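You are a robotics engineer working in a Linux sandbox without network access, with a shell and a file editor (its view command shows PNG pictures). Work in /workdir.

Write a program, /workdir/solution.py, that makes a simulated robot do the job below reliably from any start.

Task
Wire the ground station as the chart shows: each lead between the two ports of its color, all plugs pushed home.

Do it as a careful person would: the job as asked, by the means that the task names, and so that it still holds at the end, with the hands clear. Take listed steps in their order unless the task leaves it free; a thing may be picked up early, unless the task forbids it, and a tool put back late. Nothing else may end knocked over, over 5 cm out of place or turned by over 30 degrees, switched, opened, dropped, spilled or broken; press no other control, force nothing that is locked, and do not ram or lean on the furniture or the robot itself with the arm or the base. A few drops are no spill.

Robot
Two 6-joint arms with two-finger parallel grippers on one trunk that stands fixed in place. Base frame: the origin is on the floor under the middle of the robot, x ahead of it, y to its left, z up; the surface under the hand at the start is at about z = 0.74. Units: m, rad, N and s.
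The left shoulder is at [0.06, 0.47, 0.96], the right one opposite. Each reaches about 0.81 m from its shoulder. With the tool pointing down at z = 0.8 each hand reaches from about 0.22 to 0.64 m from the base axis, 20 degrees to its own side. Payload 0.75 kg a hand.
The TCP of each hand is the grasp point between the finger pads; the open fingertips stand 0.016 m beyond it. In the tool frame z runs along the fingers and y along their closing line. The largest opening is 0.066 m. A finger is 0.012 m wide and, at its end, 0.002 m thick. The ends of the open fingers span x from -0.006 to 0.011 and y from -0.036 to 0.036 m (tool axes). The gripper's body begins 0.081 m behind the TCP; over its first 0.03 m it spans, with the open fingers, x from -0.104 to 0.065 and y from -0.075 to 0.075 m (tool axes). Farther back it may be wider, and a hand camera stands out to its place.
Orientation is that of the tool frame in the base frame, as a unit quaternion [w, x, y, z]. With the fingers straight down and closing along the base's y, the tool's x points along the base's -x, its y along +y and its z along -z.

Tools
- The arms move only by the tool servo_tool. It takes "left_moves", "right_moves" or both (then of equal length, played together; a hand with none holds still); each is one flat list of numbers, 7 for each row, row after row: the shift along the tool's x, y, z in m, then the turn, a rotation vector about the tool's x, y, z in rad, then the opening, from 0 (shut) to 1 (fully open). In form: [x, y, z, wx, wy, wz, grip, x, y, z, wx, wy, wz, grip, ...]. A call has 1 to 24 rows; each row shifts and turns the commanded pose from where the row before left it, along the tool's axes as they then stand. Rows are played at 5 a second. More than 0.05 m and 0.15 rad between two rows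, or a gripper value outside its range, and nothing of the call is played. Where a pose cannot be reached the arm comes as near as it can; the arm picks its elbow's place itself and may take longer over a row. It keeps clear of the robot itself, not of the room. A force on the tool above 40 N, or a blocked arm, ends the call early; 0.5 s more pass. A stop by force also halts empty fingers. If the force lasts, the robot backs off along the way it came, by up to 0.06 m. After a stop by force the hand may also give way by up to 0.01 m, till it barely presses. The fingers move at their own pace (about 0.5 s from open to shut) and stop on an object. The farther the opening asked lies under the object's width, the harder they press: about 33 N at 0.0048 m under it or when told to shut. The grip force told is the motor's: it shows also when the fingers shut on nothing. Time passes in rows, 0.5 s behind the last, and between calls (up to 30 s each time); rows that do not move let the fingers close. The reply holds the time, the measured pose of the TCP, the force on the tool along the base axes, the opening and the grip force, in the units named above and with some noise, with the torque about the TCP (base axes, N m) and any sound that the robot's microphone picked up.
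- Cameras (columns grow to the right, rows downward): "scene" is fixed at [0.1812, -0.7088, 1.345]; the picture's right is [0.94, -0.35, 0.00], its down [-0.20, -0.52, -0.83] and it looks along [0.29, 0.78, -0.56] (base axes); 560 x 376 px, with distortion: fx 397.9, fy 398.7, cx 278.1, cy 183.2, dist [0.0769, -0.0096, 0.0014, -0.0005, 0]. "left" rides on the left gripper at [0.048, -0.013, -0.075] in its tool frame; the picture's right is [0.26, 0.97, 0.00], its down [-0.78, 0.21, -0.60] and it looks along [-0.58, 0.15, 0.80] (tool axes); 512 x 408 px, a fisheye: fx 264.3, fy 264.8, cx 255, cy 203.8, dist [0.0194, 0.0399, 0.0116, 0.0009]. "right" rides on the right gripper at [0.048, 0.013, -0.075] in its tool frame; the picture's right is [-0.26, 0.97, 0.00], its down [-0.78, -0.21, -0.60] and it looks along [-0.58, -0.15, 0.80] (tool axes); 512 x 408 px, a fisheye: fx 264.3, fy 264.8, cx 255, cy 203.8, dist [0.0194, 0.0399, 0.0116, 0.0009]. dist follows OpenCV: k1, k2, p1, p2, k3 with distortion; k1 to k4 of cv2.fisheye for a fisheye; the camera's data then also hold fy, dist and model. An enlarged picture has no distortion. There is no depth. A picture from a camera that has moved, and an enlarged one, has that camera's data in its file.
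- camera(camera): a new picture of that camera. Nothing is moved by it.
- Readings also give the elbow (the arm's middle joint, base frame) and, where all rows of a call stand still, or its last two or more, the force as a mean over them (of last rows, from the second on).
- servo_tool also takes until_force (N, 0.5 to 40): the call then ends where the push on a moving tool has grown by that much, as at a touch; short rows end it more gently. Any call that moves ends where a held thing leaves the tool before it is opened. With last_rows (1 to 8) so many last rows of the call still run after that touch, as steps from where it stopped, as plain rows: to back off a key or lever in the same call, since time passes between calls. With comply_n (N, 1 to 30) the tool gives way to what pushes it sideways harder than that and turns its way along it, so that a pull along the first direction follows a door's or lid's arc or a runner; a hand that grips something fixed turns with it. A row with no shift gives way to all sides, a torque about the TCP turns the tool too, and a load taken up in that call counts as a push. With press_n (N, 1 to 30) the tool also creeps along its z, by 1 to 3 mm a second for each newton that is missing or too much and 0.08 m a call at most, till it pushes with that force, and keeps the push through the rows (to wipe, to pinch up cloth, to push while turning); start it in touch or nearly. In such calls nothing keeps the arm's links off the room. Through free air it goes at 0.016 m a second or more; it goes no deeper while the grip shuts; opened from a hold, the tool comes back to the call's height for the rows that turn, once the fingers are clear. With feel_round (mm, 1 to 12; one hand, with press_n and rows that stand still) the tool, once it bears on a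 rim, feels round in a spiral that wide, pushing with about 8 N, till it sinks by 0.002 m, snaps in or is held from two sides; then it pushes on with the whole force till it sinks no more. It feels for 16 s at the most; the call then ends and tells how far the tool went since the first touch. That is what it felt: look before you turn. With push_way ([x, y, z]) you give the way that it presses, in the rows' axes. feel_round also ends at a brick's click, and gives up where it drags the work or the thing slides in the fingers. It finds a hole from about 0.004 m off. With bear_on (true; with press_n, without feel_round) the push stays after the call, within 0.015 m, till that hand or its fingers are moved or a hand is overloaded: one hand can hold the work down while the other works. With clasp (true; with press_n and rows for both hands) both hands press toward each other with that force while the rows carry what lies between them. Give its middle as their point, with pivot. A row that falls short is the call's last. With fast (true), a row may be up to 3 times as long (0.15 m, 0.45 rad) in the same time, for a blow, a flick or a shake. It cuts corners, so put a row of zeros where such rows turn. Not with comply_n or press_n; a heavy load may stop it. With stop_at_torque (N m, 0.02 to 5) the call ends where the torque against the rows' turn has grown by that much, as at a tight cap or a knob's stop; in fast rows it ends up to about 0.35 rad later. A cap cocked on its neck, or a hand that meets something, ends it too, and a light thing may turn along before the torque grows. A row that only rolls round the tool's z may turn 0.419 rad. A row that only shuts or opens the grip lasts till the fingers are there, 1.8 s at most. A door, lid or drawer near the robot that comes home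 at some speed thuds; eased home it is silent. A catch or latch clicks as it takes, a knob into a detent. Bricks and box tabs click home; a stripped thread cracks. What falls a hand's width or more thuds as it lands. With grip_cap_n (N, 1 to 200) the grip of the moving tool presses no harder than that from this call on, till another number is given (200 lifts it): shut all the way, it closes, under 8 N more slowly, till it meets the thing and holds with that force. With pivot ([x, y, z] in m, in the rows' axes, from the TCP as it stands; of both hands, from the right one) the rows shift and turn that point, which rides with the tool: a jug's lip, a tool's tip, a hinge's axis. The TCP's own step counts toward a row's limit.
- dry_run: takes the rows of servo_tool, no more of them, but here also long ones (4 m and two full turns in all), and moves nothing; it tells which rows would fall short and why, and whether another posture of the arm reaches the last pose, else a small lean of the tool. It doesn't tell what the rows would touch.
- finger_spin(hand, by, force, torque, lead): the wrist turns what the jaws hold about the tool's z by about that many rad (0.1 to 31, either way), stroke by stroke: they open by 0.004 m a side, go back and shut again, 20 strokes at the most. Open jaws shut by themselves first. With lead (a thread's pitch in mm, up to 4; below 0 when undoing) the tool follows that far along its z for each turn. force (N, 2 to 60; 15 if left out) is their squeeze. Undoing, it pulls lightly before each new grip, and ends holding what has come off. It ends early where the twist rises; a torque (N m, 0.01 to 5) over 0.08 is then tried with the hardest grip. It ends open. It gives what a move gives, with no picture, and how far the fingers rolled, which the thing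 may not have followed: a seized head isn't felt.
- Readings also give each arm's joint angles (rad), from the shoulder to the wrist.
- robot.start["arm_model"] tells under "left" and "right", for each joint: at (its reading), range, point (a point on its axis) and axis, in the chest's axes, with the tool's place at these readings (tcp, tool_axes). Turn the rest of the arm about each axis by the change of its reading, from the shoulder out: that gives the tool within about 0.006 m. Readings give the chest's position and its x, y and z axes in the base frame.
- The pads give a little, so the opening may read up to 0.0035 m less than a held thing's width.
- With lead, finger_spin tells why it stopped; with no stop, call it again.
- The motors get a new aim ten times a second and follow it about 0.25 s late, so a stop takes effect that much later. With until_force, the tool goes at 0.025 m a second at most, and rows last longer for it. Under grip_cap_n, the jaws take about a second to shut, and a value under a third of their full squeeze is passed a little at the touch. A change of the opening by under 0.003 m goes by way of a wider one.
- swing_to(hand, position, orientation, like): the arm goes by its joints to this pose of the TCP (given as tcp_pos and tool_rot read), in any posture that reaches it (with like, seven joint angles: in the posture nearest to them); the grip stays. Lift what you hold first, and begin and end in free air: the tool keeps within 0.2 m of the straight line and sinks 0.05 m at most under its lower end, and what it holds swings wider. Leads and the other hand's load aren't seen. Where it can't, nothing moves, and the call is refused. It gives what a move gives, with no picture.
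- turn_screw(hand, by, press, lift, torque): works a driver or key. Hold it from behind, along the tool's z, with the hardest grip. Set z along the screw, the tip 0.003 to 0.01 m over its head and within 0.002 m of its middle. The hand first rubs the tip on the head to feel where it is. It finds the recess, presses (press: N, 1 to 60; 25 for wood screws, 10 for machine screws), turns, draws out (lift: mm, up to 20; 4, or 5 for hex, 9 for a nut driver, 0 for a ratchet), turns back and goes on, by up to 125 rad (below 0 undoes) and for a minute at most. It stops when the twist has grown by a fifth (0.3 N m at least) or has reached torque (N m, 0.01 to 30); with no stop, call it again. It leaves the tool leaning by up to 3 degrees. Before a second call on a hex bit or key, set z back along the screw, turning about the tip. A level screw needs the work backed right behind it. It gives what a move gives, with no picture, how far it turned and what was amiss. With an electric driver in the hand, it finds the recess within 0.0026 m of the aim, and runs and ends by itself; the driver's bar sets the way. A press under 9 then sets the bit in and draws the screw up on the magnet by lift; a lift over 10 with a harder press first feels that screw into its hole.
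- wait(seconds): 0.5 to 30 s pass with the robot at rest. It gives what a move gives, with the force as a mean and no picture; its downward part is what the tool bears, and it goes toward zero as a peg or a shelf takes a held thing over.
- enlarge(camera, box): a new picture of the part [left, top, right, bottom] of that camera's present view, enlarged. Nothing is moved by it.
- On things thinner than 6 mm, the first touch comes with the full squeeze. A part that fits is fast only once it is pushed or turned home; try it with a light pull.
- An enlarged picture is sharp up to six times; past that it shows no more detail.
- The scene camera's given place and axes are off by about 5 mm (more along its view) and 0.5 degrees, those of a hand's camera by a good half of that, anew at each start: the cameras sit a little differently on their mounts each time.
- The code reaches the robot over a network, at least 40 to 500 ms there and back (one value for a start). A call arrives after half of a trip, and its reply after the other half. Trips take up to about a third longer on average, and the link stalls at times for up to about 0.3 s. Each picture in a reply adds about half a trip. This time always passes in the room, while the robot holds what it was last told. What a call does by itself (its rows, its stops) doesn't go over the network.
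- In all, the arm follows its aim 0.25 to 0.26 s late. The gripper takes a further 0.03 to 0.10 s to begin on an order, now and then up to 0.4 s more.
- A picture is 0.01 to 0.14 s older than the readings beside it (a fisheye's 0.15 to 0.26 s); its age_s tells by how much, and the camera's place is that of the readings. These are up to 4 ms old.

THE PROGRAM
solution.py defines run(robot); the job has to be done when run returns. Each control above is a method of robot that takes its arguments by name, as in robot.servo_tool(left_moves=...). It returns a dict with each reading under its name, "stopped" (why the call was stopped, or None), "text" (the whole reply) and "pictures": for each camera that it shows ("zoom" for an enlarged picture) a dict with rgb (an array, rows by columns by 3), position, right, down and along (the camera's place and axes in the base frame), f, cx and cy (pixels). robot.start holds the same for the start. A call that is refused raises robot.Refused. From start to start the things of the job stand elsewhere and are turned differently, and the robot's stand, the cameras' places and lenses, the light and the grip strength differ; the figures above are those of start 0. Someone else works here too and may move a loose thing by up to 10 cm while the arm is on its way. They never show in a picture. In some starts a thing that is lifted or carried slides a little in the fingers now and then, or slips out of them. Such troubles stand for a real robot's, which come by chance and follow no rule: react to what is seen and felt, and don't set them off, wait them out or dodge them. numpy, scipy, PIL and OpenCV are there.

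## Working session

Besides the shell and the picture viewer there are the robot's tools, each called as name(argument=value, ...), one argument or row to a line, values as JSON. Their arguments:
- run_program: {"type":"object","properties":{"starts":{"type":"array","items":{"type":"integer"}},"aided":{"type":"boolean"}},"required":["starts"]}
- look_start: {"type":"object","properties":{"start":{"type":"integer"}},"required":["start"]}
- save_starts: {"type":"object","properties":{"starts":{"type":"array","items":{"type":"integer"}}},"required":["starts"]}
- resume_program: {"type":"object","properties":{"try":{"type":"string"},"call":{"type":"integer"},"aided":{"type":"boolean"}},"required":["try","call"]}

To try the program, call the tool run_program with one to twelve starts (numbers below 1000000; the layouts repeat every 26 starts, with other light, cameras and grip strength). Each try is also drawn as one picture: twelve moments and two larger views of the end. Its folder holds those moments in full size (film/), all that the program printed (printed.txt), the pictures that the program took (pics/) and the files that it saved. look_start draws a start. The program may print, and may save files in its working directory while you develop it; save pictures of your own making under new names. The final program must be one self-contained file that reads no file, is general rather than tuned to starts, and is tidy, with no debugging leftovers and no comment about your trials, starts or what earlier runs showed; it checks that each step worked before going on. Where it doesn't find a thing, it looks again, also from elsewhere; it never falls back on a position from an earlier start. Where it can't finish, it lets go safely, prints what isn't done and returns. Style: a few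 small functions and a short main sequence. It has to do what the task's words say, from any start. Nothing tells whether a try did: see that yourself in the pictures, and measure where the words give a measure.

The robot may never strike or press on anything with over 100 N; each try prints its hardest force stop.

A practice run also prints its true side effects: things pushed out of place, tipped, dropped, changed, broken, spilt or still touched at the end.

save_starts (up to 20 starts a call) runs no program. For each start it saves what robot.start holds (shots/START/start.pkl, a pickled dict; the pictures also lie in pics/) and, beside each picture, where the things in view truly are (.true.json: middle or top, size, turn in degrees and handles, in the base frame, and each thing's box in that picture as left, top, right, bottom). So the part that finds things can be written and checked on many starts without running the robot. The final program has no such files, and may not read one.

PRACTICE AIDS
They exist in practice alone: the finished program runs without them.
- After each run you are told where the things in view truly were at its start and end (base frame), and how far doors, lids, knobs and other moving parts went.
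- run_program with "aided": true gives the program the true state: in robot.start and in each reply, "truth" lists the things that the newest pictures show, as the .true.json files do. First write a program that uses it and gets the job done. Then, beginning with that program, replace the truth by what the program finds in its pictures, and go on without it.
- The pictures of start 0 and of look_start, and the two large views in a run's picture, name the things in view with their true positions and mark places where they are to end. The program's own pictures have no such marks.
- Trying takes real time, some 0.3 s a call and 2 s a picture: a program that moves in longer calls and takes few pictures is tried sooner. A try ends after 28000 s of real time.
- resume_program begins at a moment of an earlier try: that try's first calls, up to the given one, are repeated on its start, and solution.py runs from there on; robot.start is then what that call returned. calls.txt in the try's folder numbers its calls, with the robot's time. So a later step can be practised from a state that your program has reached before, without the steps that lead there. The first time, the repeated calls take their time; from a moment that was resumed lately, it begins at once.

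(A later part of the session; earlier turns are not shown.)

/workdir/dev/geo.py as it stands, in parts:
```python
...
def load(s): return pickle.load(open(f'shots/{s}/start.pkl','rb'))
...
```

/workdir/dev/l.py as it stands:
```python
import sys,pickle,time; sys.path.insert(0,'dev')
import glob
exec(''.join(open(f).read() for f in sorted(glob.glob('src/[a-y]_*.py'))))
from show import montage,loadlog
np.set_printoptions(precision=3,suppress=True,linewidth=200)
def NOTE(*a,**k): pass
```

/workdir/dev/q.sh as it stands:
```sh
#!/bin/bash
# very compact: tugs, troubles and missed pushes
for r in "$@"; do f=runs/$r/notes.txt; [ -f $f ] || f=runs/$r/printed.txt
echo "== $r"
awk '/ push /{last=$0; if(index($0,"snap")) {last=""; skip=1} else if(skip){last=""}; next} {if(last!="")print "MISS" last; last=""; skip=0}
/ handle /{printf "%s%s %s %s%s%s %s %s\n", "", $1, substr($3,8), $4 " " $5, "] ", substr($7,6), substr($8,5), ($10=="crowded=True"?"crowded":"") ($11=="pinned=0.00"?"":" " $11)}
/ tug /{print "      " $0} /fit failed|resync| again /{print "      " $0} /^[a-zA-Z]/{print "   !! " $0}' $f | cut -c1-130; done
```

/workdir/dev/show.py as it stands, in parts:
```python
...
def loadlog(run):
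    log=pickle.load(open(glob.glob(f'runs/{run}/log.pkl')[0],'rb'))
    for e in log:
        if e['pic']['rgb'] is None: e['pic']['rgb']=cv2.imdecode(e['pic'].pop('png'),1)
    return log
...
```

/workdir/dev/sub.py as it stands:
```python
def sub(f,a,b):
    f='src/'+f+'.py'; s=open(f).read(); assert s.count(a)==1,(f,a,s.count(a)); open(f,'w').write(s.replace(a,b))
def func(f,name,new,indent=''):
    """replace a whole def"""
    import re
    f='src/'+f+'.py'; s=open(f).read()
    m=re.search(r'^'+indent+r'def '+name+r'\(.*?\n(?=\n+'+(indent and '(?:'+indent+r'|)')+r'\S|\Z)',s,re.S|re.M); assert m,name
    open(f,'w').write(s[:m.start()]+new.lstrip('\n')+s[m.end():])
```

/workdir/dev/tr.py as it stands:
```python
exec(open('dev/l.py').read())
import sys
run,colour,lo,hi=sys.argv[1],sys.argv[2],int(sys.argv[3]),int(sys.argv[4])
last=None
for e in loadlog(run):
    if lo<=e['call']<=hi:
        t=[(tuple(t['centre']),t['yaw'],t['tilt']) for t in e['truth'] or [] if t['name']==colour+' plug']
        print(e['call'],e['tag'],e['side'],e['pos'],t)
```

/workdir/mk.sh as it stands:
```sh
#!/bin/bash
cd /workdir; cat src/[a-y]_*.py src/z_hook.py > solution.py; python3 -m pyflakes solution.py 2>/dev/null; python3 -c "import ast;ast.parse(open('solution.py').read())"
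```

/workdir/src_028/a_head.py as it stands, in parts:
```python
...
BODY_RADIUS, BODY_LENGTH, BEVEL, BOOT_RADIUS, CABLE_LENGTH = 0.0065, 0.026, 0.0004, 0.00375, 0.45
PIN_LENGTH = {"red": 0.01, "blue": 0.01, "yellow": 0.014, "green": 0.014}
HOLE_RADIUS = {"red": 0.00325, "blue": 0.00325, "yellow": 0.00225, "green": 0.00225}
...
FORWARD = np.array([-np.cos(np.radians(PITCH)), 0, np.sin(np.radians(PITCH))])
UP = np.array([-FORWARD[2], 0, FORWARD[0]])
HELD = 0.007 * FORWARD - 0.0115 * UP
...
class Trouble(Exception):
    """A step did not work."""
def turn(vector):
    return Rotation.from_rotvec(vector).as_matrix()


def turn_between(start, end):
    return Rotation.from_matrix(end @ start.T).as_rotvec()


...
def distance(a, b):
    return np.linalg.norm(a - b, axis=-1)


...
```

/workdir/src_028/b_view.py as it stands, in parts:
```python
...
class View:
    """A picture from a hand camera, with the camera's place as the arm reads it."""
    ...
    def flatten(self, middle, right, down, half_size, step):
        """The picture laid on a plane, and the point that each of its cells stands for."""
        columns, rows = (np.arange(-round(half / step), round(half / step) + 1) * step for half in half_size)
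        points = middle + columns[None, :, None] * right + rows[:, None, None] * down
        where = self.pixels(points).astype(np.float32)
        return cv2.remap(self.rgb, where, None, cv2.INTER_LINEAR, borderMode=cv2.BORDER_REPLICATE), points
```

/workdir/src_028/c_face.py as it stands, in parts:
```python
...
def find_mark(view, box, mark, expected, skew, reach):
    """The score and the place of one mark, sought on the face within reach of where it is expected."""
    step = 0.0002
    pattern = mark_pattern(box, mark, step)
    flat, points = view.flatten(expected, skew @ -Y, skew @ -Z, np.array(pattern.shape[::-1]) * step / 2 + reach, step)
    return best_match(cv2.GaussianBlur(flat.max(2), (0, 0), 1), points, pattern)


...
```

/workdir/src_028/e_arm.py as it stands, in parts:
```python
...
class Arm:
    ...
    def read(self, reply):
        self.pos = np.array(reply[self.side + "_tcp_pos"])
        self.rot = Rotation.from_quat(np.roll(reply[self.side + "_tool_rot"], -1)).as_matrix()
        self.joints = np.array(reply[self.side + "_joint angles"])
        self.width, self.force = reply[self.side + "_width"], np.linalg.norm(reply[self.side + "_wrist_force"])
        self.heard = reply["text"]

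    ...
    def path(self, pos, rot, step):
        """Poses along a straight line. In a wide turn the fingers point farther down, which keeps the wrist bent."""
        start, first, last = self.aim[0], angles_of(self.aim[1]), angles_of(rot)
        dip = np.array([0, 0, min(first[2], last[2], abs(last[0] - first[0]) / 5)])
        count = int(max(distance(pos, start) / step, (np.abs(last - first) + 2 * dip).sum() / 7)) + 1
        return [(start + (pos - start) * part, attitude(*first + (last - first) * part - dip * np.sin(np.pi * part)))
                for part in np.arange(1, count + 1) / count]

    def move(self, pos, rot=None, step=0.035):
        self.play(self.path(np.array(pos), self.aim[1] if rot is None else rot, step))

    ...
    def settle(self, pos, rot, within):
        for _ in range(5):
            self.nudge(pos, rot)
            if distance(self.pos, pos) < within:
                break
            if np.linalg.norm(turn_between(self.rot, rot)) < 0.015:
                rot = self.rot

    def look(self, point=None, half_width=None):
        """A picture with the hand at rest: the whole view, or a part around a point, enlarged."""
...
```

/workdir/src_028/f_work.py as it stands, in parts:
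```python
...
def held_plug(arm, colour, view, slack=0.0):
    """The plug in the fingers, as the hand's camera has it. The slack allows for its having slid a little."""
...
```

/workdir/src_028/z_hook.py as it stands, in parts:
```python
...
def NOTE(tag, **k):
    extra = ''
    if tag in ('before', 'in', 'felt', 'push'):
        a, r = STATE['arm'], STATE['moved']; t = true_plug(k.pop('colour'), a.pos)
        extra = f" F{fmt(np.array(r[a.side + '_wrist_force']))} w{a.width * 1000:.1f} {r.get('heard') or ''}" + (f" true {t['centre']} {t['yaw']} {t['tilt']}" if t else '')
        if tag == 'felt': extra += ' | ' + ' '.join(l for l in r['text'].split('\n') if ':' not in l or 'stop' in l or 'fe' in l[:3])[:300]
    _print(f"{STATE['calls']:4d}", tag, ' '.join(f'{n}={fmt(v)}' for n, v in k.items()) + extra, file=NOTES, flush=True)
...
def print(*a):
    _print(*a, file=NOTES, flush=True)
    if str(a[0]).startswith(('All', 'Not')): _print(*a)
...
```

View /workdir/v/g.png

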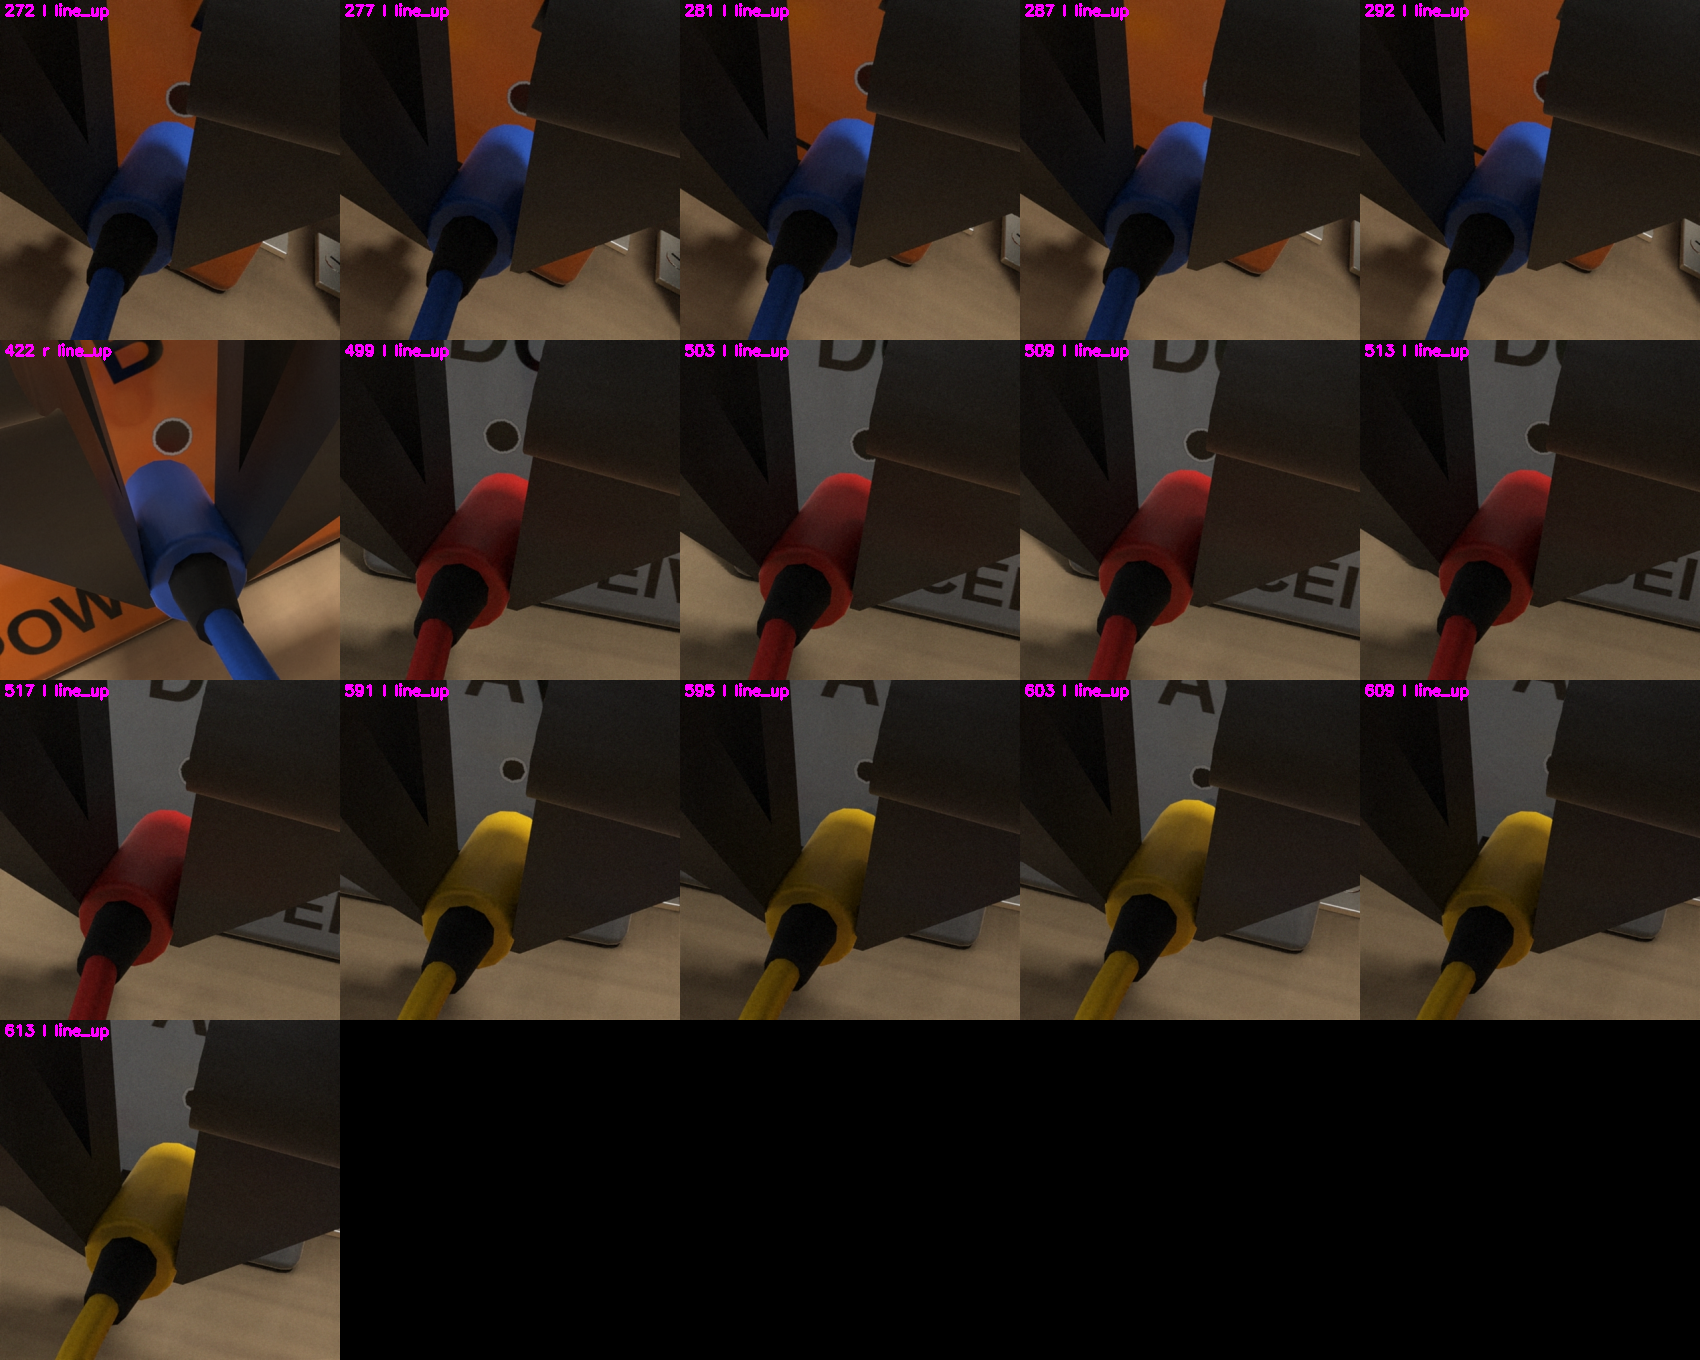

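```bash
cd /workdir && cat > dev/z2.py <<'EOF'
exec(open('dev/l.py').read())
import glob,os
from multiprocessing import Pool
def work(run):
    out=[]; log=loadlog(run); seen=set()
    for e in log:
        if e['tag']=='line_up' and e.get('fit') and e['guess'][0] in('yellow','green'):
            v=View(e['pic'],e['balance'],e['shift']); R=e['rot']; s=1 if e['side']=='left' else -1
            p=e['pos']+R@(HELD+(0.027+0.018)*FORWARD)
            flat,pts=v.flatten(p+0.0*R@UP,s*R@Y,R@UP,(0.03,0.006),0.0002)
            g=flat.max(2).max(0)
            if np.percentile(g,90)<0.3: continue
            y=((pts[0]-e['pos'])@R)[:,1]*s
            m=np.flatnonzero(g>0.55*np.percentile(g,90)+0.45*np.percentile(g,30))
            yc=-s*((v.place-e['pos'])@R)[1]; xc,_,zc=(v.place-e['pos'])@R
            if e['side'] not in seen: out.append((run,e['side'],yc*1000,xc*1000,zc*1000,y[m[0]]*1000,y[m[-1]]*1000)); seen.add(e['side'])
    return out
if __name__=='__main__':
    with Pool(2) as p: R=sum(p.map(work,[os.path.basename(r) for r in sorted(glob.glob('runs/02[6-8]_*'))]),[])
    for r in sorted(R,key=lambda r:r[2]): print(r[0],r[1],np.round(r[2:],1))
EOF
python3 dev/z2.py | awk 'NR%3==0 || NR>60'
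```

```text
028_start125 left [  9.5  48.2 -77.8  -6.4  17. ]
028_start121 left [  9.7  44.8 -73.1 -29.8  17.8]
026_start75 left [  9.8  47.1 -75.7  -5.   14.6]
026_start75 right [ 10.2  49.7 -77.2  -6.   17. ]
027_start117 left [ 10.7  49.8 -74.8  -4.8  18.4]
027_start105 left [ 11.   45.2 -68.3  -5.2  18.6]
026_start71 left [ 11.7  47.9 -71.7  -4.2  19. ]
027_start107 left [ 11.8  46.3 -73.3 -29.8  18.8]
027_start111 right [ 12.   47.6 -75.   -5.6  17.8]
027_start109 right [ 12.7  47.6 -76.4  -5.6  18. ]
028_start152 left [ 12.9  42.5 -73.6  -4.8  19.4]
026_start51 left [ 13.1  44.7 -77.3  -4.   20.2]
028_start137 right [ 13.2  46.7 -78.1  -4.8  19.2]
027_start107 right [ 13.3  48.6 -77.3 -30.    8.6]
028_start125 right [ 13.6  50.9 -74.2  -5.   18.2]
026_start25 right [ 14.   48.6 -76.4  -4.6  18.4]
028_start137 left [ 14.4  51.2 -77.7  -4.2  19.4]
027_start112 left [ 14.8  46.8 -76.   -2.6  21. ]
028_start130 right [ 14.9  44.7 -73.2  -4.   19.8]
027_start104 right [ 15.1  49.3 -76.9  -4.4  18.6]
027_start109 left [ 15.1  47.9 -74.9  -3.2  19.6]
027_start118 right [ 15.2  47.1 -75.3  -3.4  20. ]
028_start121 right [ 15.2  44.1 -74.6  -3.   20.8]
028_start120 right [ 15.4  44.9 -74.3   2.    8. ]
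028_start120 left [ 15.6  47.4 -75.9  -3.2  20.2]
028_start118 right [ 15.6  47.4 -75.9  -3.6  19.8]
026_start38 right [ 16.   44.2 -76.5  -0.8  21. ]
027_start110 left [ 16.3  50.4 -76.6  -1.   20.6]
028_start144 left [ 17.9  50.2 -79.6   2.4  22. ]
```

```bash
cd /workdir && cat > /tmp/ed.py <<'EOF'
exec(open('dev/sub.py').read())
func('f_work','line_up','''
def line_up(arm, port, rot):
    """Holds the plug before its port, a little aside so that the hole shows between the fingers.
    Returns the tool's pose for the pin to touch the hole, pointing straight in."""
    place, skew, _ = port.views[arm]
    pin, camera = BODY_LENGTH / 2 + PIN_LENGTH[port.colour], arm.mount[0] + arm.mount_error
    goal = place - pin * X - rot @ HELD
    for attempt in range(5):
        stand_off = (camera[1] + (0.008 - 0.001 * attempt) * arm.sign) * rot[:, 1] - (0.018 + 0.002 * attempt) * X
        arm.move(goal + stand_off - 0.01 * X, rot)
        arm.settle(goal + stand_off, rot, 0.002)
        view = arm.look(arm.pos + arm.rot @ (HELD + 0.012 * FORWARD), 60)
        plug = held_plug(arm, port.colour, view, slack=0.003)
        score, hole = find_mark(view, port.box, HOLE_RADIUS[port.colour], arm.pos + skew @ (place - arm.pos), skew, 0.008)
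        if score > 0.55:
            place = arm.pos + skew.T @ (hole - arm.pos)
        correction = turn(np.cross(plug.axis, skew @ X))
        rot, goal = correction @ arm.rot, place - skew.T @ correction @ (plug.centre + pin * plug.axis - arm.pos)
        NOTE('line', score=score, turn=np.degrees(turn_between(arm.rot, rot)), off=(goal + stand_off - arm.pos) * 1000, hole=(place - port.views[arm][0]) * 1000)
        if score > 0.55 and plug.axis @ skew @ X > np.cos(np.radians(2.5)) and distance(goal + stand_off, arm.pos) < 0.009:
            return goal, rot
    raise Trouble(f"the port {port.box} {port.label} did not show in front of the plug")
''')
EOF
python3 /tmp/ed.py && ./mk.sh; python3 dev/w1.py 028_start137 100 1750 4 440
```

```text
(no output)
```

View /workdir/v/g.png

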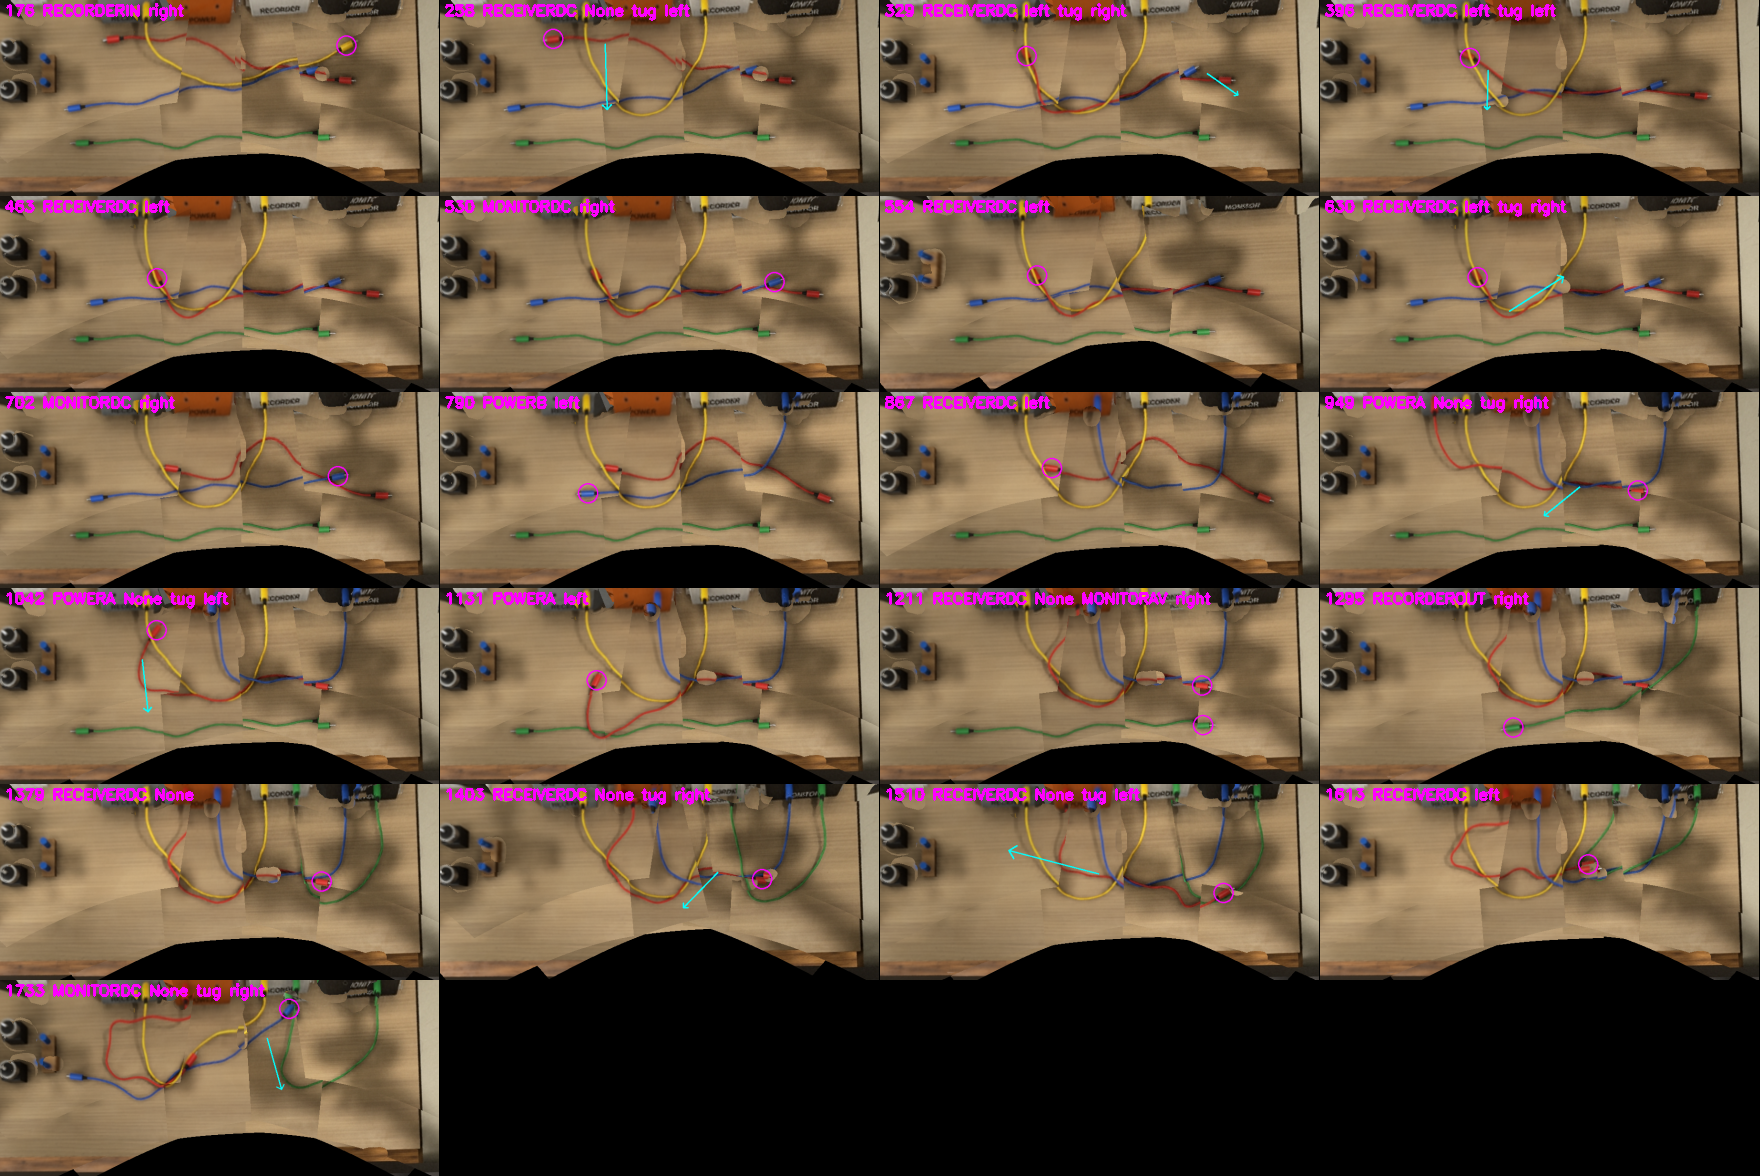

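```bash
cd /workdir && python3 dev/tr.py 028_start137 red 950 1000 | cut -c1-170; awk '$1>=952 && $1<=985' runs/028_start137/notes.txt | grep -v " down " | cut -c1-150; cat > dev/z3.py <<'EOF'
exec(open('dev/l.py').read())
import glob,os,re
for run in sorted(glob.glob('runs/02[5-8]_*')):
    log=pickle.load(open(run+'/log.pkl','rb')); L=open(run+'/notes.txt').read().split('\n')
    for i,l in enumerate(L):
        if ' tug ' in l:
            c=int(l.split()[0]); at=np.array([float(x) for x in re.search(r'at=\[(.*?)\]',l)[1].split()])
            es=[e for e in log if c<e['call']<c+22 and e['tag'] in('drag',)]
            if es:
                e=es[-1]; d=distance((e['pos']+e['rot']@HELD)[:2],at[:2])
                if d>0.03: print(run[5:],c,round(d,3),sum(1 for e in log if c<e['call']<c+22 and e['tag']=='hover'),[x[:40] for x in L[i+1:i+16] if x[:1].isalpha() or 'dragged' in x][:1])
EOF
python3 dev/z3.py; cat runs/02[5-8]_*/notes.txt | grep -c " tug "
```

```text
955 hover right [ 0.362 -0.089  0.849] [((0.517, 0.27, 0.78), 85.0, 89), ((0.356, -0.14, 0.746), 180.0, 90)]
958 hover right [0.351 0.041 0.849] [((0.517, 0.27, 0.78), 85.0, 89), ((0.356, -0.14, 0.746), 180.0, 90)]
961 drag right [0.392 0.083 0.796] [((0.517, 0.27, 0.78), 85.0, 89), ((0.356, -0.14, 0.746), 180.0, 90)]
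964 drag right [0.394 0.084 0.784] [((0.517, 0.27, 0.78), 85.0, 89), ((0.356, -0.14, 0.746), 180.0, 90)]
988 inspect left [0.494 0.269 0.826] [((0.477, 0.186, 0.746), 54.0, 90), ((0.359, -0.149, 0.746), 169.0, 90)]
991 inspect left [0.492 0.27  0.826] [((0.477, 0.186, 0.746), 54.0, 90), ((0.359, -0.149, 0.746), 169.0, 90)]
994 inspect left [0.488 0.271 0.821] [((0.477, 0.186, 0.746), 54.0, 90), ((0.359, -0.149, 0.746), 169.0, 90)]
999 inspect left [0.496 0.21  0.827] [((0.477, 0.186, 0.746), 54.0, 90), ((0.359, -0.149, 0.746), 169.0, 90)]
 952 plugs seen=3 free=3
 952 handle colour=red at=[0.353 -0.156 0.746] port=POWERA arm=None bold=False crowded=False pinned=0.00 near=blue
 952 plan cost=0.22 n=851
 952 tug arm=right at=[0.360 -0.034 0.746] angles=[90.3 0.0 30.0] end=[0.300 0.040 0.746] room=26.00
 976  shut at=[-0.6 -6.7 -3.9] slant=0.00 w=3.10
 978 dragged w=3.10 room=26.00
025_start18 261 0.031 1 [' 282 dragged w=2.40 room=26.00']
025_start45 750 0.069 2 [' 775 dragged w=2.30 room=26.00']
025_start48 975 0.066 2 ['1002 dragged w=2.20 room=26.00']
025_start49 300 0.042 1 [' 318 dragged w=2.00 room=16.00']
025_start49 678 0.046 2 [' 701 dragged w=2.20 room=26.00']
025_start49 1616 0.057 2 ['1645 dragged w=2.50 room=16.00']
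025_start7 1099 0.054 2 ['1126 dragged w=2.20 room=26.00']
026_start100 665 0.033 1 [' 685 dragged w=2.30 room=26.00']
026_start38 1011 0.039 1 ['1034 dragged w=2.20 room=16.00']
026_start49 777 0.054 2 [' 800 dragged w=2.00 room=26.00']
026_start75 783 0.05 1 [' 810 dragged w=1.90 room=26.00']
028_start130 692 0.091 2 ['from close by, the cable did not lie to ']
028_start137 952 0.129 2 [' 978 dragged w=3.10 room=26.00']
028_start137 1736 0.034 1 ['1759 dragged w=2.80 room=26.00']
028_start137 2132 0.034 1 ['2155 dragged w=3.10 room=26.00']
028_start142 462 0.042 2 [' 486 dragged w=2.90 room=16.00']
028_start142 839 0.06 2 [' 866 dragged w=2.90 room=16.00']
028_start152 745 0.031 1 [' 766 dragged w=1.00 room=26.00']
194
```

```bash
cd /workdir && dev/q.sh 027_start111 027_start110 028_start136 028_start142 028_start130 | grep -v "fit failed" | cut -c1-112
```

```text
== 027_start111
101 yellow at=[0.406 0.214] RECEIVERAV left 
178 yellow at=[0.466 -0.216] RECORDERIN right 
260 red at=[0.478 0.274] RECEIVERDC None 
       260 tug arm=left at=[0.468 0.161 0.746] angles=[65.5 0.0 30.0] end=[0.330 0.160 0.747] room=26.00
333 red at=[0.441 0.203] RECEIVERDC left crowded
       333 tug arm=right at=[0.356 -0.036 0.746] angles=[112.7 0.0 30.0] end=[0.390 -0.120 0.746] room=26.00
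   !! the red lead did not lie to hand where it had been seen
389 red at=[0.440 0.203] RECEIVERDC left crowded
       389 tug arm=left at=[0.367 0.180 0.746] angles=[12.9 0.0 30.0] end=[0.330 0.120 0.746] room=16.00
   !! the red lead did not lie to hand where it had been seen
445 red at=[0.441 0.203] RECEIVERDC left 
       445 tug arm=left at=[0.344 0.169 0.746] angles=[39.6 0.0 30.0] end=[0.330 0.080 0.746] room=16.00
   !! the red lead did not lie to hand where it had been seen
501 red at=[0.440 0.203] RECEIVERDC left 
   !! the red lead did not lie to hand where it had been seen
557 red at=[0.440 0.203] RECEIVERDC left 
   !! the red lead did not lie to hand where it had been seen
613 blue at=[0.416 -0.140] MONITORDC right 
698 blue at=[0.347 0.206] POWERB left 
774 red at=[0.453 0.221] RECEIVERDC None 
       774 tug arm=left at=[0.365 0.073 0.746] angles=[-100.3 0.0 30.0] end=[0.360 -0.040 0.747] room=26.00
852 red at=[0.397 0.131] RECEIVERDC left 
942 red at=[0.406 -0.160] POWERA None 
       942 tug arm=left at=[0.393 -0.112 0.746] angles=[-76.8 -0.0 30.0] end=[0.390 -0.040 0.747] room=26.00
1025 red at=[0.392 -0.094] POWERA left 
1103 green at=[0.273 -0.166] MONITORAV right 
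1187 green at=[0.265 0.117] RECORDEROUT right 
   !! All eight plugs are home.
== 027_start110
101 yellow at=[0.515 0.225] RECEIVERAV None 
       101 tug arm=left at=[0.498 0.163 0.746] angles=[38.6 0.0 30.0] end=[0.330 0.160 0.747] room=26.00
152 yellow at=[0.382 0.219] RECEIVERAV left 
233 red at=[0.496 0.342] RECEIVERDC None 
       233 tug arm=left at=[0.459 0.162 0.746] angles=[73.7 0.0 30.0] end=[0.300 0.120 0.747] room=26.00
296 red at=[0.459 0.230] RECEIVERDC None crowded
       296 tug arm=left at=[0.332 0.139 0.746] angles=[36.4 0.0 30.0] end=[0.330 -0.000 0.746] room=26.00
358 red at=[0.438 0.153] RECEIVERDC left crowded
       358 tug arm=left at=[0.332 0.062 0.746] angles=[39.7 0.0 30.0] end=[0.300 -0.000 0.747] room=26.00
416 yellow at=[0.398 -0.183] RECORDERIN right 
497 red at=[0.382 0.156] RECEIVERDC left 
577 red at=[0.511 -0.048] POWERA None 
       577 tug arm=left at=[0.422 0.075 0.746] angles=[-70.5 0.0 30.0] end=[0.360 0.240 0.747] room=26.00
651 red at=[0.423 0.110] POWERA left 
   !! the red plug sits badly in the fingers
729 red at=[0.414 0.119] POWERA left 
753 red at=[0.416 0.120] POWERA left 
777 red at=[0.416 0.120] POWERA left 
855 blue at=[0.330 -0.136] MONITORDC right 
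934 blue at=[0.341 0.240] POWERB left 
1009 green at=[0.272 -0.191] MONITORAV right 
1089 green at=[0.284 0.150] RECORDEROUT right 
   !! All eight plugs are home.
== 028_start136
101 yellow at=[0.516 0.225] RECEIVERAV None 
       101 tug arm=left at=[0.497 0.153 0.746] angles=[38.5 -0.0 30.0] end=[0.330 0.160 0.747] room=26.00
152 yellow at=[0.391 0.217] RECEIVERAV left 
230 red at=[0.496 0.342] RECEIVERDC None 
       230 tug arm=left at=[0.460 0.158 0.746] angles=[72.2 0.0 30.0] end=[0.300 0.120 0.747] room=26.00
291 red at=[0.458 0.240] RECEIVERDC None crowded
       291 tug arm=right at=[0.327 0.121 0.746] angles=[37.5 0.0 30.0] end=[0.300 -0.040 0.747] room=26.00
359 yellow at=[0.391 -0.170] RECORDERIN right 
444 red at=[0.359 0.159] RECEIVERDC left 
518 red at=[0.454 -0.083] POWERA left 
600 blue at=[0.332 -0.163] MONITORDC right 
676 blue at=[0.358 0.251] POWERB left 
MISS 716 push err=[2.9 -2.0 -0.0] push=7.50 F[-13.9 5.8 3.7] w10.9  true [0.508, 0.102, 0.78] 86.0 89
768 green at=[0.272 -0.189] MONITORAV right 
855 green at=[0.286 0.150] RECORDEROUT right 
   !! All eight plugs are home.
== 028_start142
101 red at=[0.368 0.353] RECEIVERDC left 
176 red at=[0.506 -0.124] POWERA None 
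       176 tug arm=right at=[0.491 -0.080 0.746] angles=[-35.6 0.0 30.0] end=[0.360 -0.040 0.746] room=26.00
235 red at=[0.403 -0.079] POWERA left 
311 blue at=[0.364 -0.247] MONITORDC right 
390 blue at=[0.428 0.218] POWERB left 
   !! the blue plug sits badly in the fingers
462 blue at=[0.424 0.208] POWERB left crowded
       462 tug arm=right at=[0.408 -0.062 0.746] angles=[99.3 0.0 30.0] end=[0.420 -0.120 0.747] room=16.00
537 blue at=[0.428 0.194] POWERB left crowded
       537 tug arm=right at=[0.397 -0.017 0.746] angles=[111.8 0.0 30.0] end=[0.390 -0.080 0.746] room=26.00
613 blue at=[0.436 0.145] POWERB left crowded
       613 tug arm=left at=[0.343 0.024 0.746] angles=[-92.8 0.0 30.0] end=[0.300 -0.040 0.747] room=26.00
686 blue at=[0.387 0.094] POWERB left 
763 yellow at=[0.439 0.208] RECEIVERAV left crowded
       763 tug arm=left at=[0.387 -0.044 0.746] angles=[-79.6 0.0 30.0] end=[0.300 -0.080 0.747] room=26.00
839 yellow at=[0.422 0.170] RECEIVERAV left crowded
       839 tug arm=right at=[0.359 -0.015 0.746] angles=[73.4 0.0 30.0] end=[0.390 -0.080 0.747] room=26.00
922 yellow at=[0.414 0.159] RECEIVERAV left crowded
       922 tug arm=right at=[0.401 -0.134 0.746] angles=[122.0 0.0 30.0] end=[0.390 -0.200 0.747] room=26.00
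1001 yellow at=[0.393 0.124] RECEIVERAV left 
1081 green at=[0.292 -0.260] MONITORAV right 
1105 green at=[0.292 -0.260] MONITORAV right 
1129 green at=[0.292 -0.260] MONITORAV right 
1214 green at=[0.324 0.135] RECORDEROUT right 
1238 green at=[0.324 0.135] RECORDEROUT right 
1262 green at=[0.324 0.135] RECORDEROUT right 
1371 yellow at=[0.438 -0.197] RECORDERIN right crowded
      1371 tug arm=right at=[0.415 -0.151 0.746] angles=[-69.5 0.0 30.0] end=[0.390 -0.080 0.746] room=26.00
1464 yellow at=[0.406 -0.122] RECORDERIN right 
   !! All eight plugs are home.
== 028_start130
101 red at=[0.481 0.357] RECEIVERDC None 
       101 tug arm=left at=[0.480 0.311 0.746] angles=[60.1 0.0 30.0] end=[0.390 0.280 0.747] room=26.00
155 red at=[0.413 0.322] RECEIVERDC left 
230 red at=[0.372 -0.133] POWERA left 
   !! the red lead did not lie to hand where it had been seen
278 red at=[0.373 -0.133] POWERA left 
   !! the red lead did not lie to hand where it had been seen
326 yellow at=[0.414 0.241] RECEIVERAV left crowded
       326 tug arm=left at=[0.423 0.125 0.746] angles=[-74.3 0.0 30.0] end=[0.360 0.080 0.747] room=26.00
386 yellow at=[0.411 0.187] RECEIVERAV left crowded
       386 tug arm=left at=[0.365 0.120 0.746] angles=[-106.8 0.0 30.0] end=[0.420 0.040 0.747] room=26.00
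   !! the yellow lead did not lie to hand where it had been seen
434 yellow at=[0.411 0.188] RECEIVERAV left crowded
       434 tug arm=left at=[0.377 0.147 0.746] angles=[52.6 0.0 30.0] end=[0.390 0.080 0.747] room=16.00
   !! the yellow lead did not lie to hand where it had been seen
482 yellow at=[0.410 0.187] RECEIVERAV left 
       482 tug arm=left at=[0.365 0.121 0.746] angles=[-107.6 0.0 30.0] end=[0.420 0.040 0.747] room=26.00
   !! the yellow lead did not lie to hand where it had been seen
530 yellow at=[0.411 0.187] RECEIVERAV left 
608 yellow at=[0.461 -0.200] RECORDERIN right 
692 red at=[0.340 -0.046] POWERA left crowded
       692 tug arm=left at=[0.328 0.078 0.746] angles=[-97.1 0.0 30.0] end=[0.420 0.200 0.747] room=16.00
   !! from close by, the cable did not lie to hand
750 blue at=[0.312 -0.274] MONITORDC right 
830 blue at=[0.320 0.184] POWERB left 
909 red at=[0.339 -0.048] POWERA left 
994 green at=[0.269 -0.182] MONITORAV right 
1072 green at=[0.289 0.117] RECORDEROUT right 
   !! All eight plugs are home.
```

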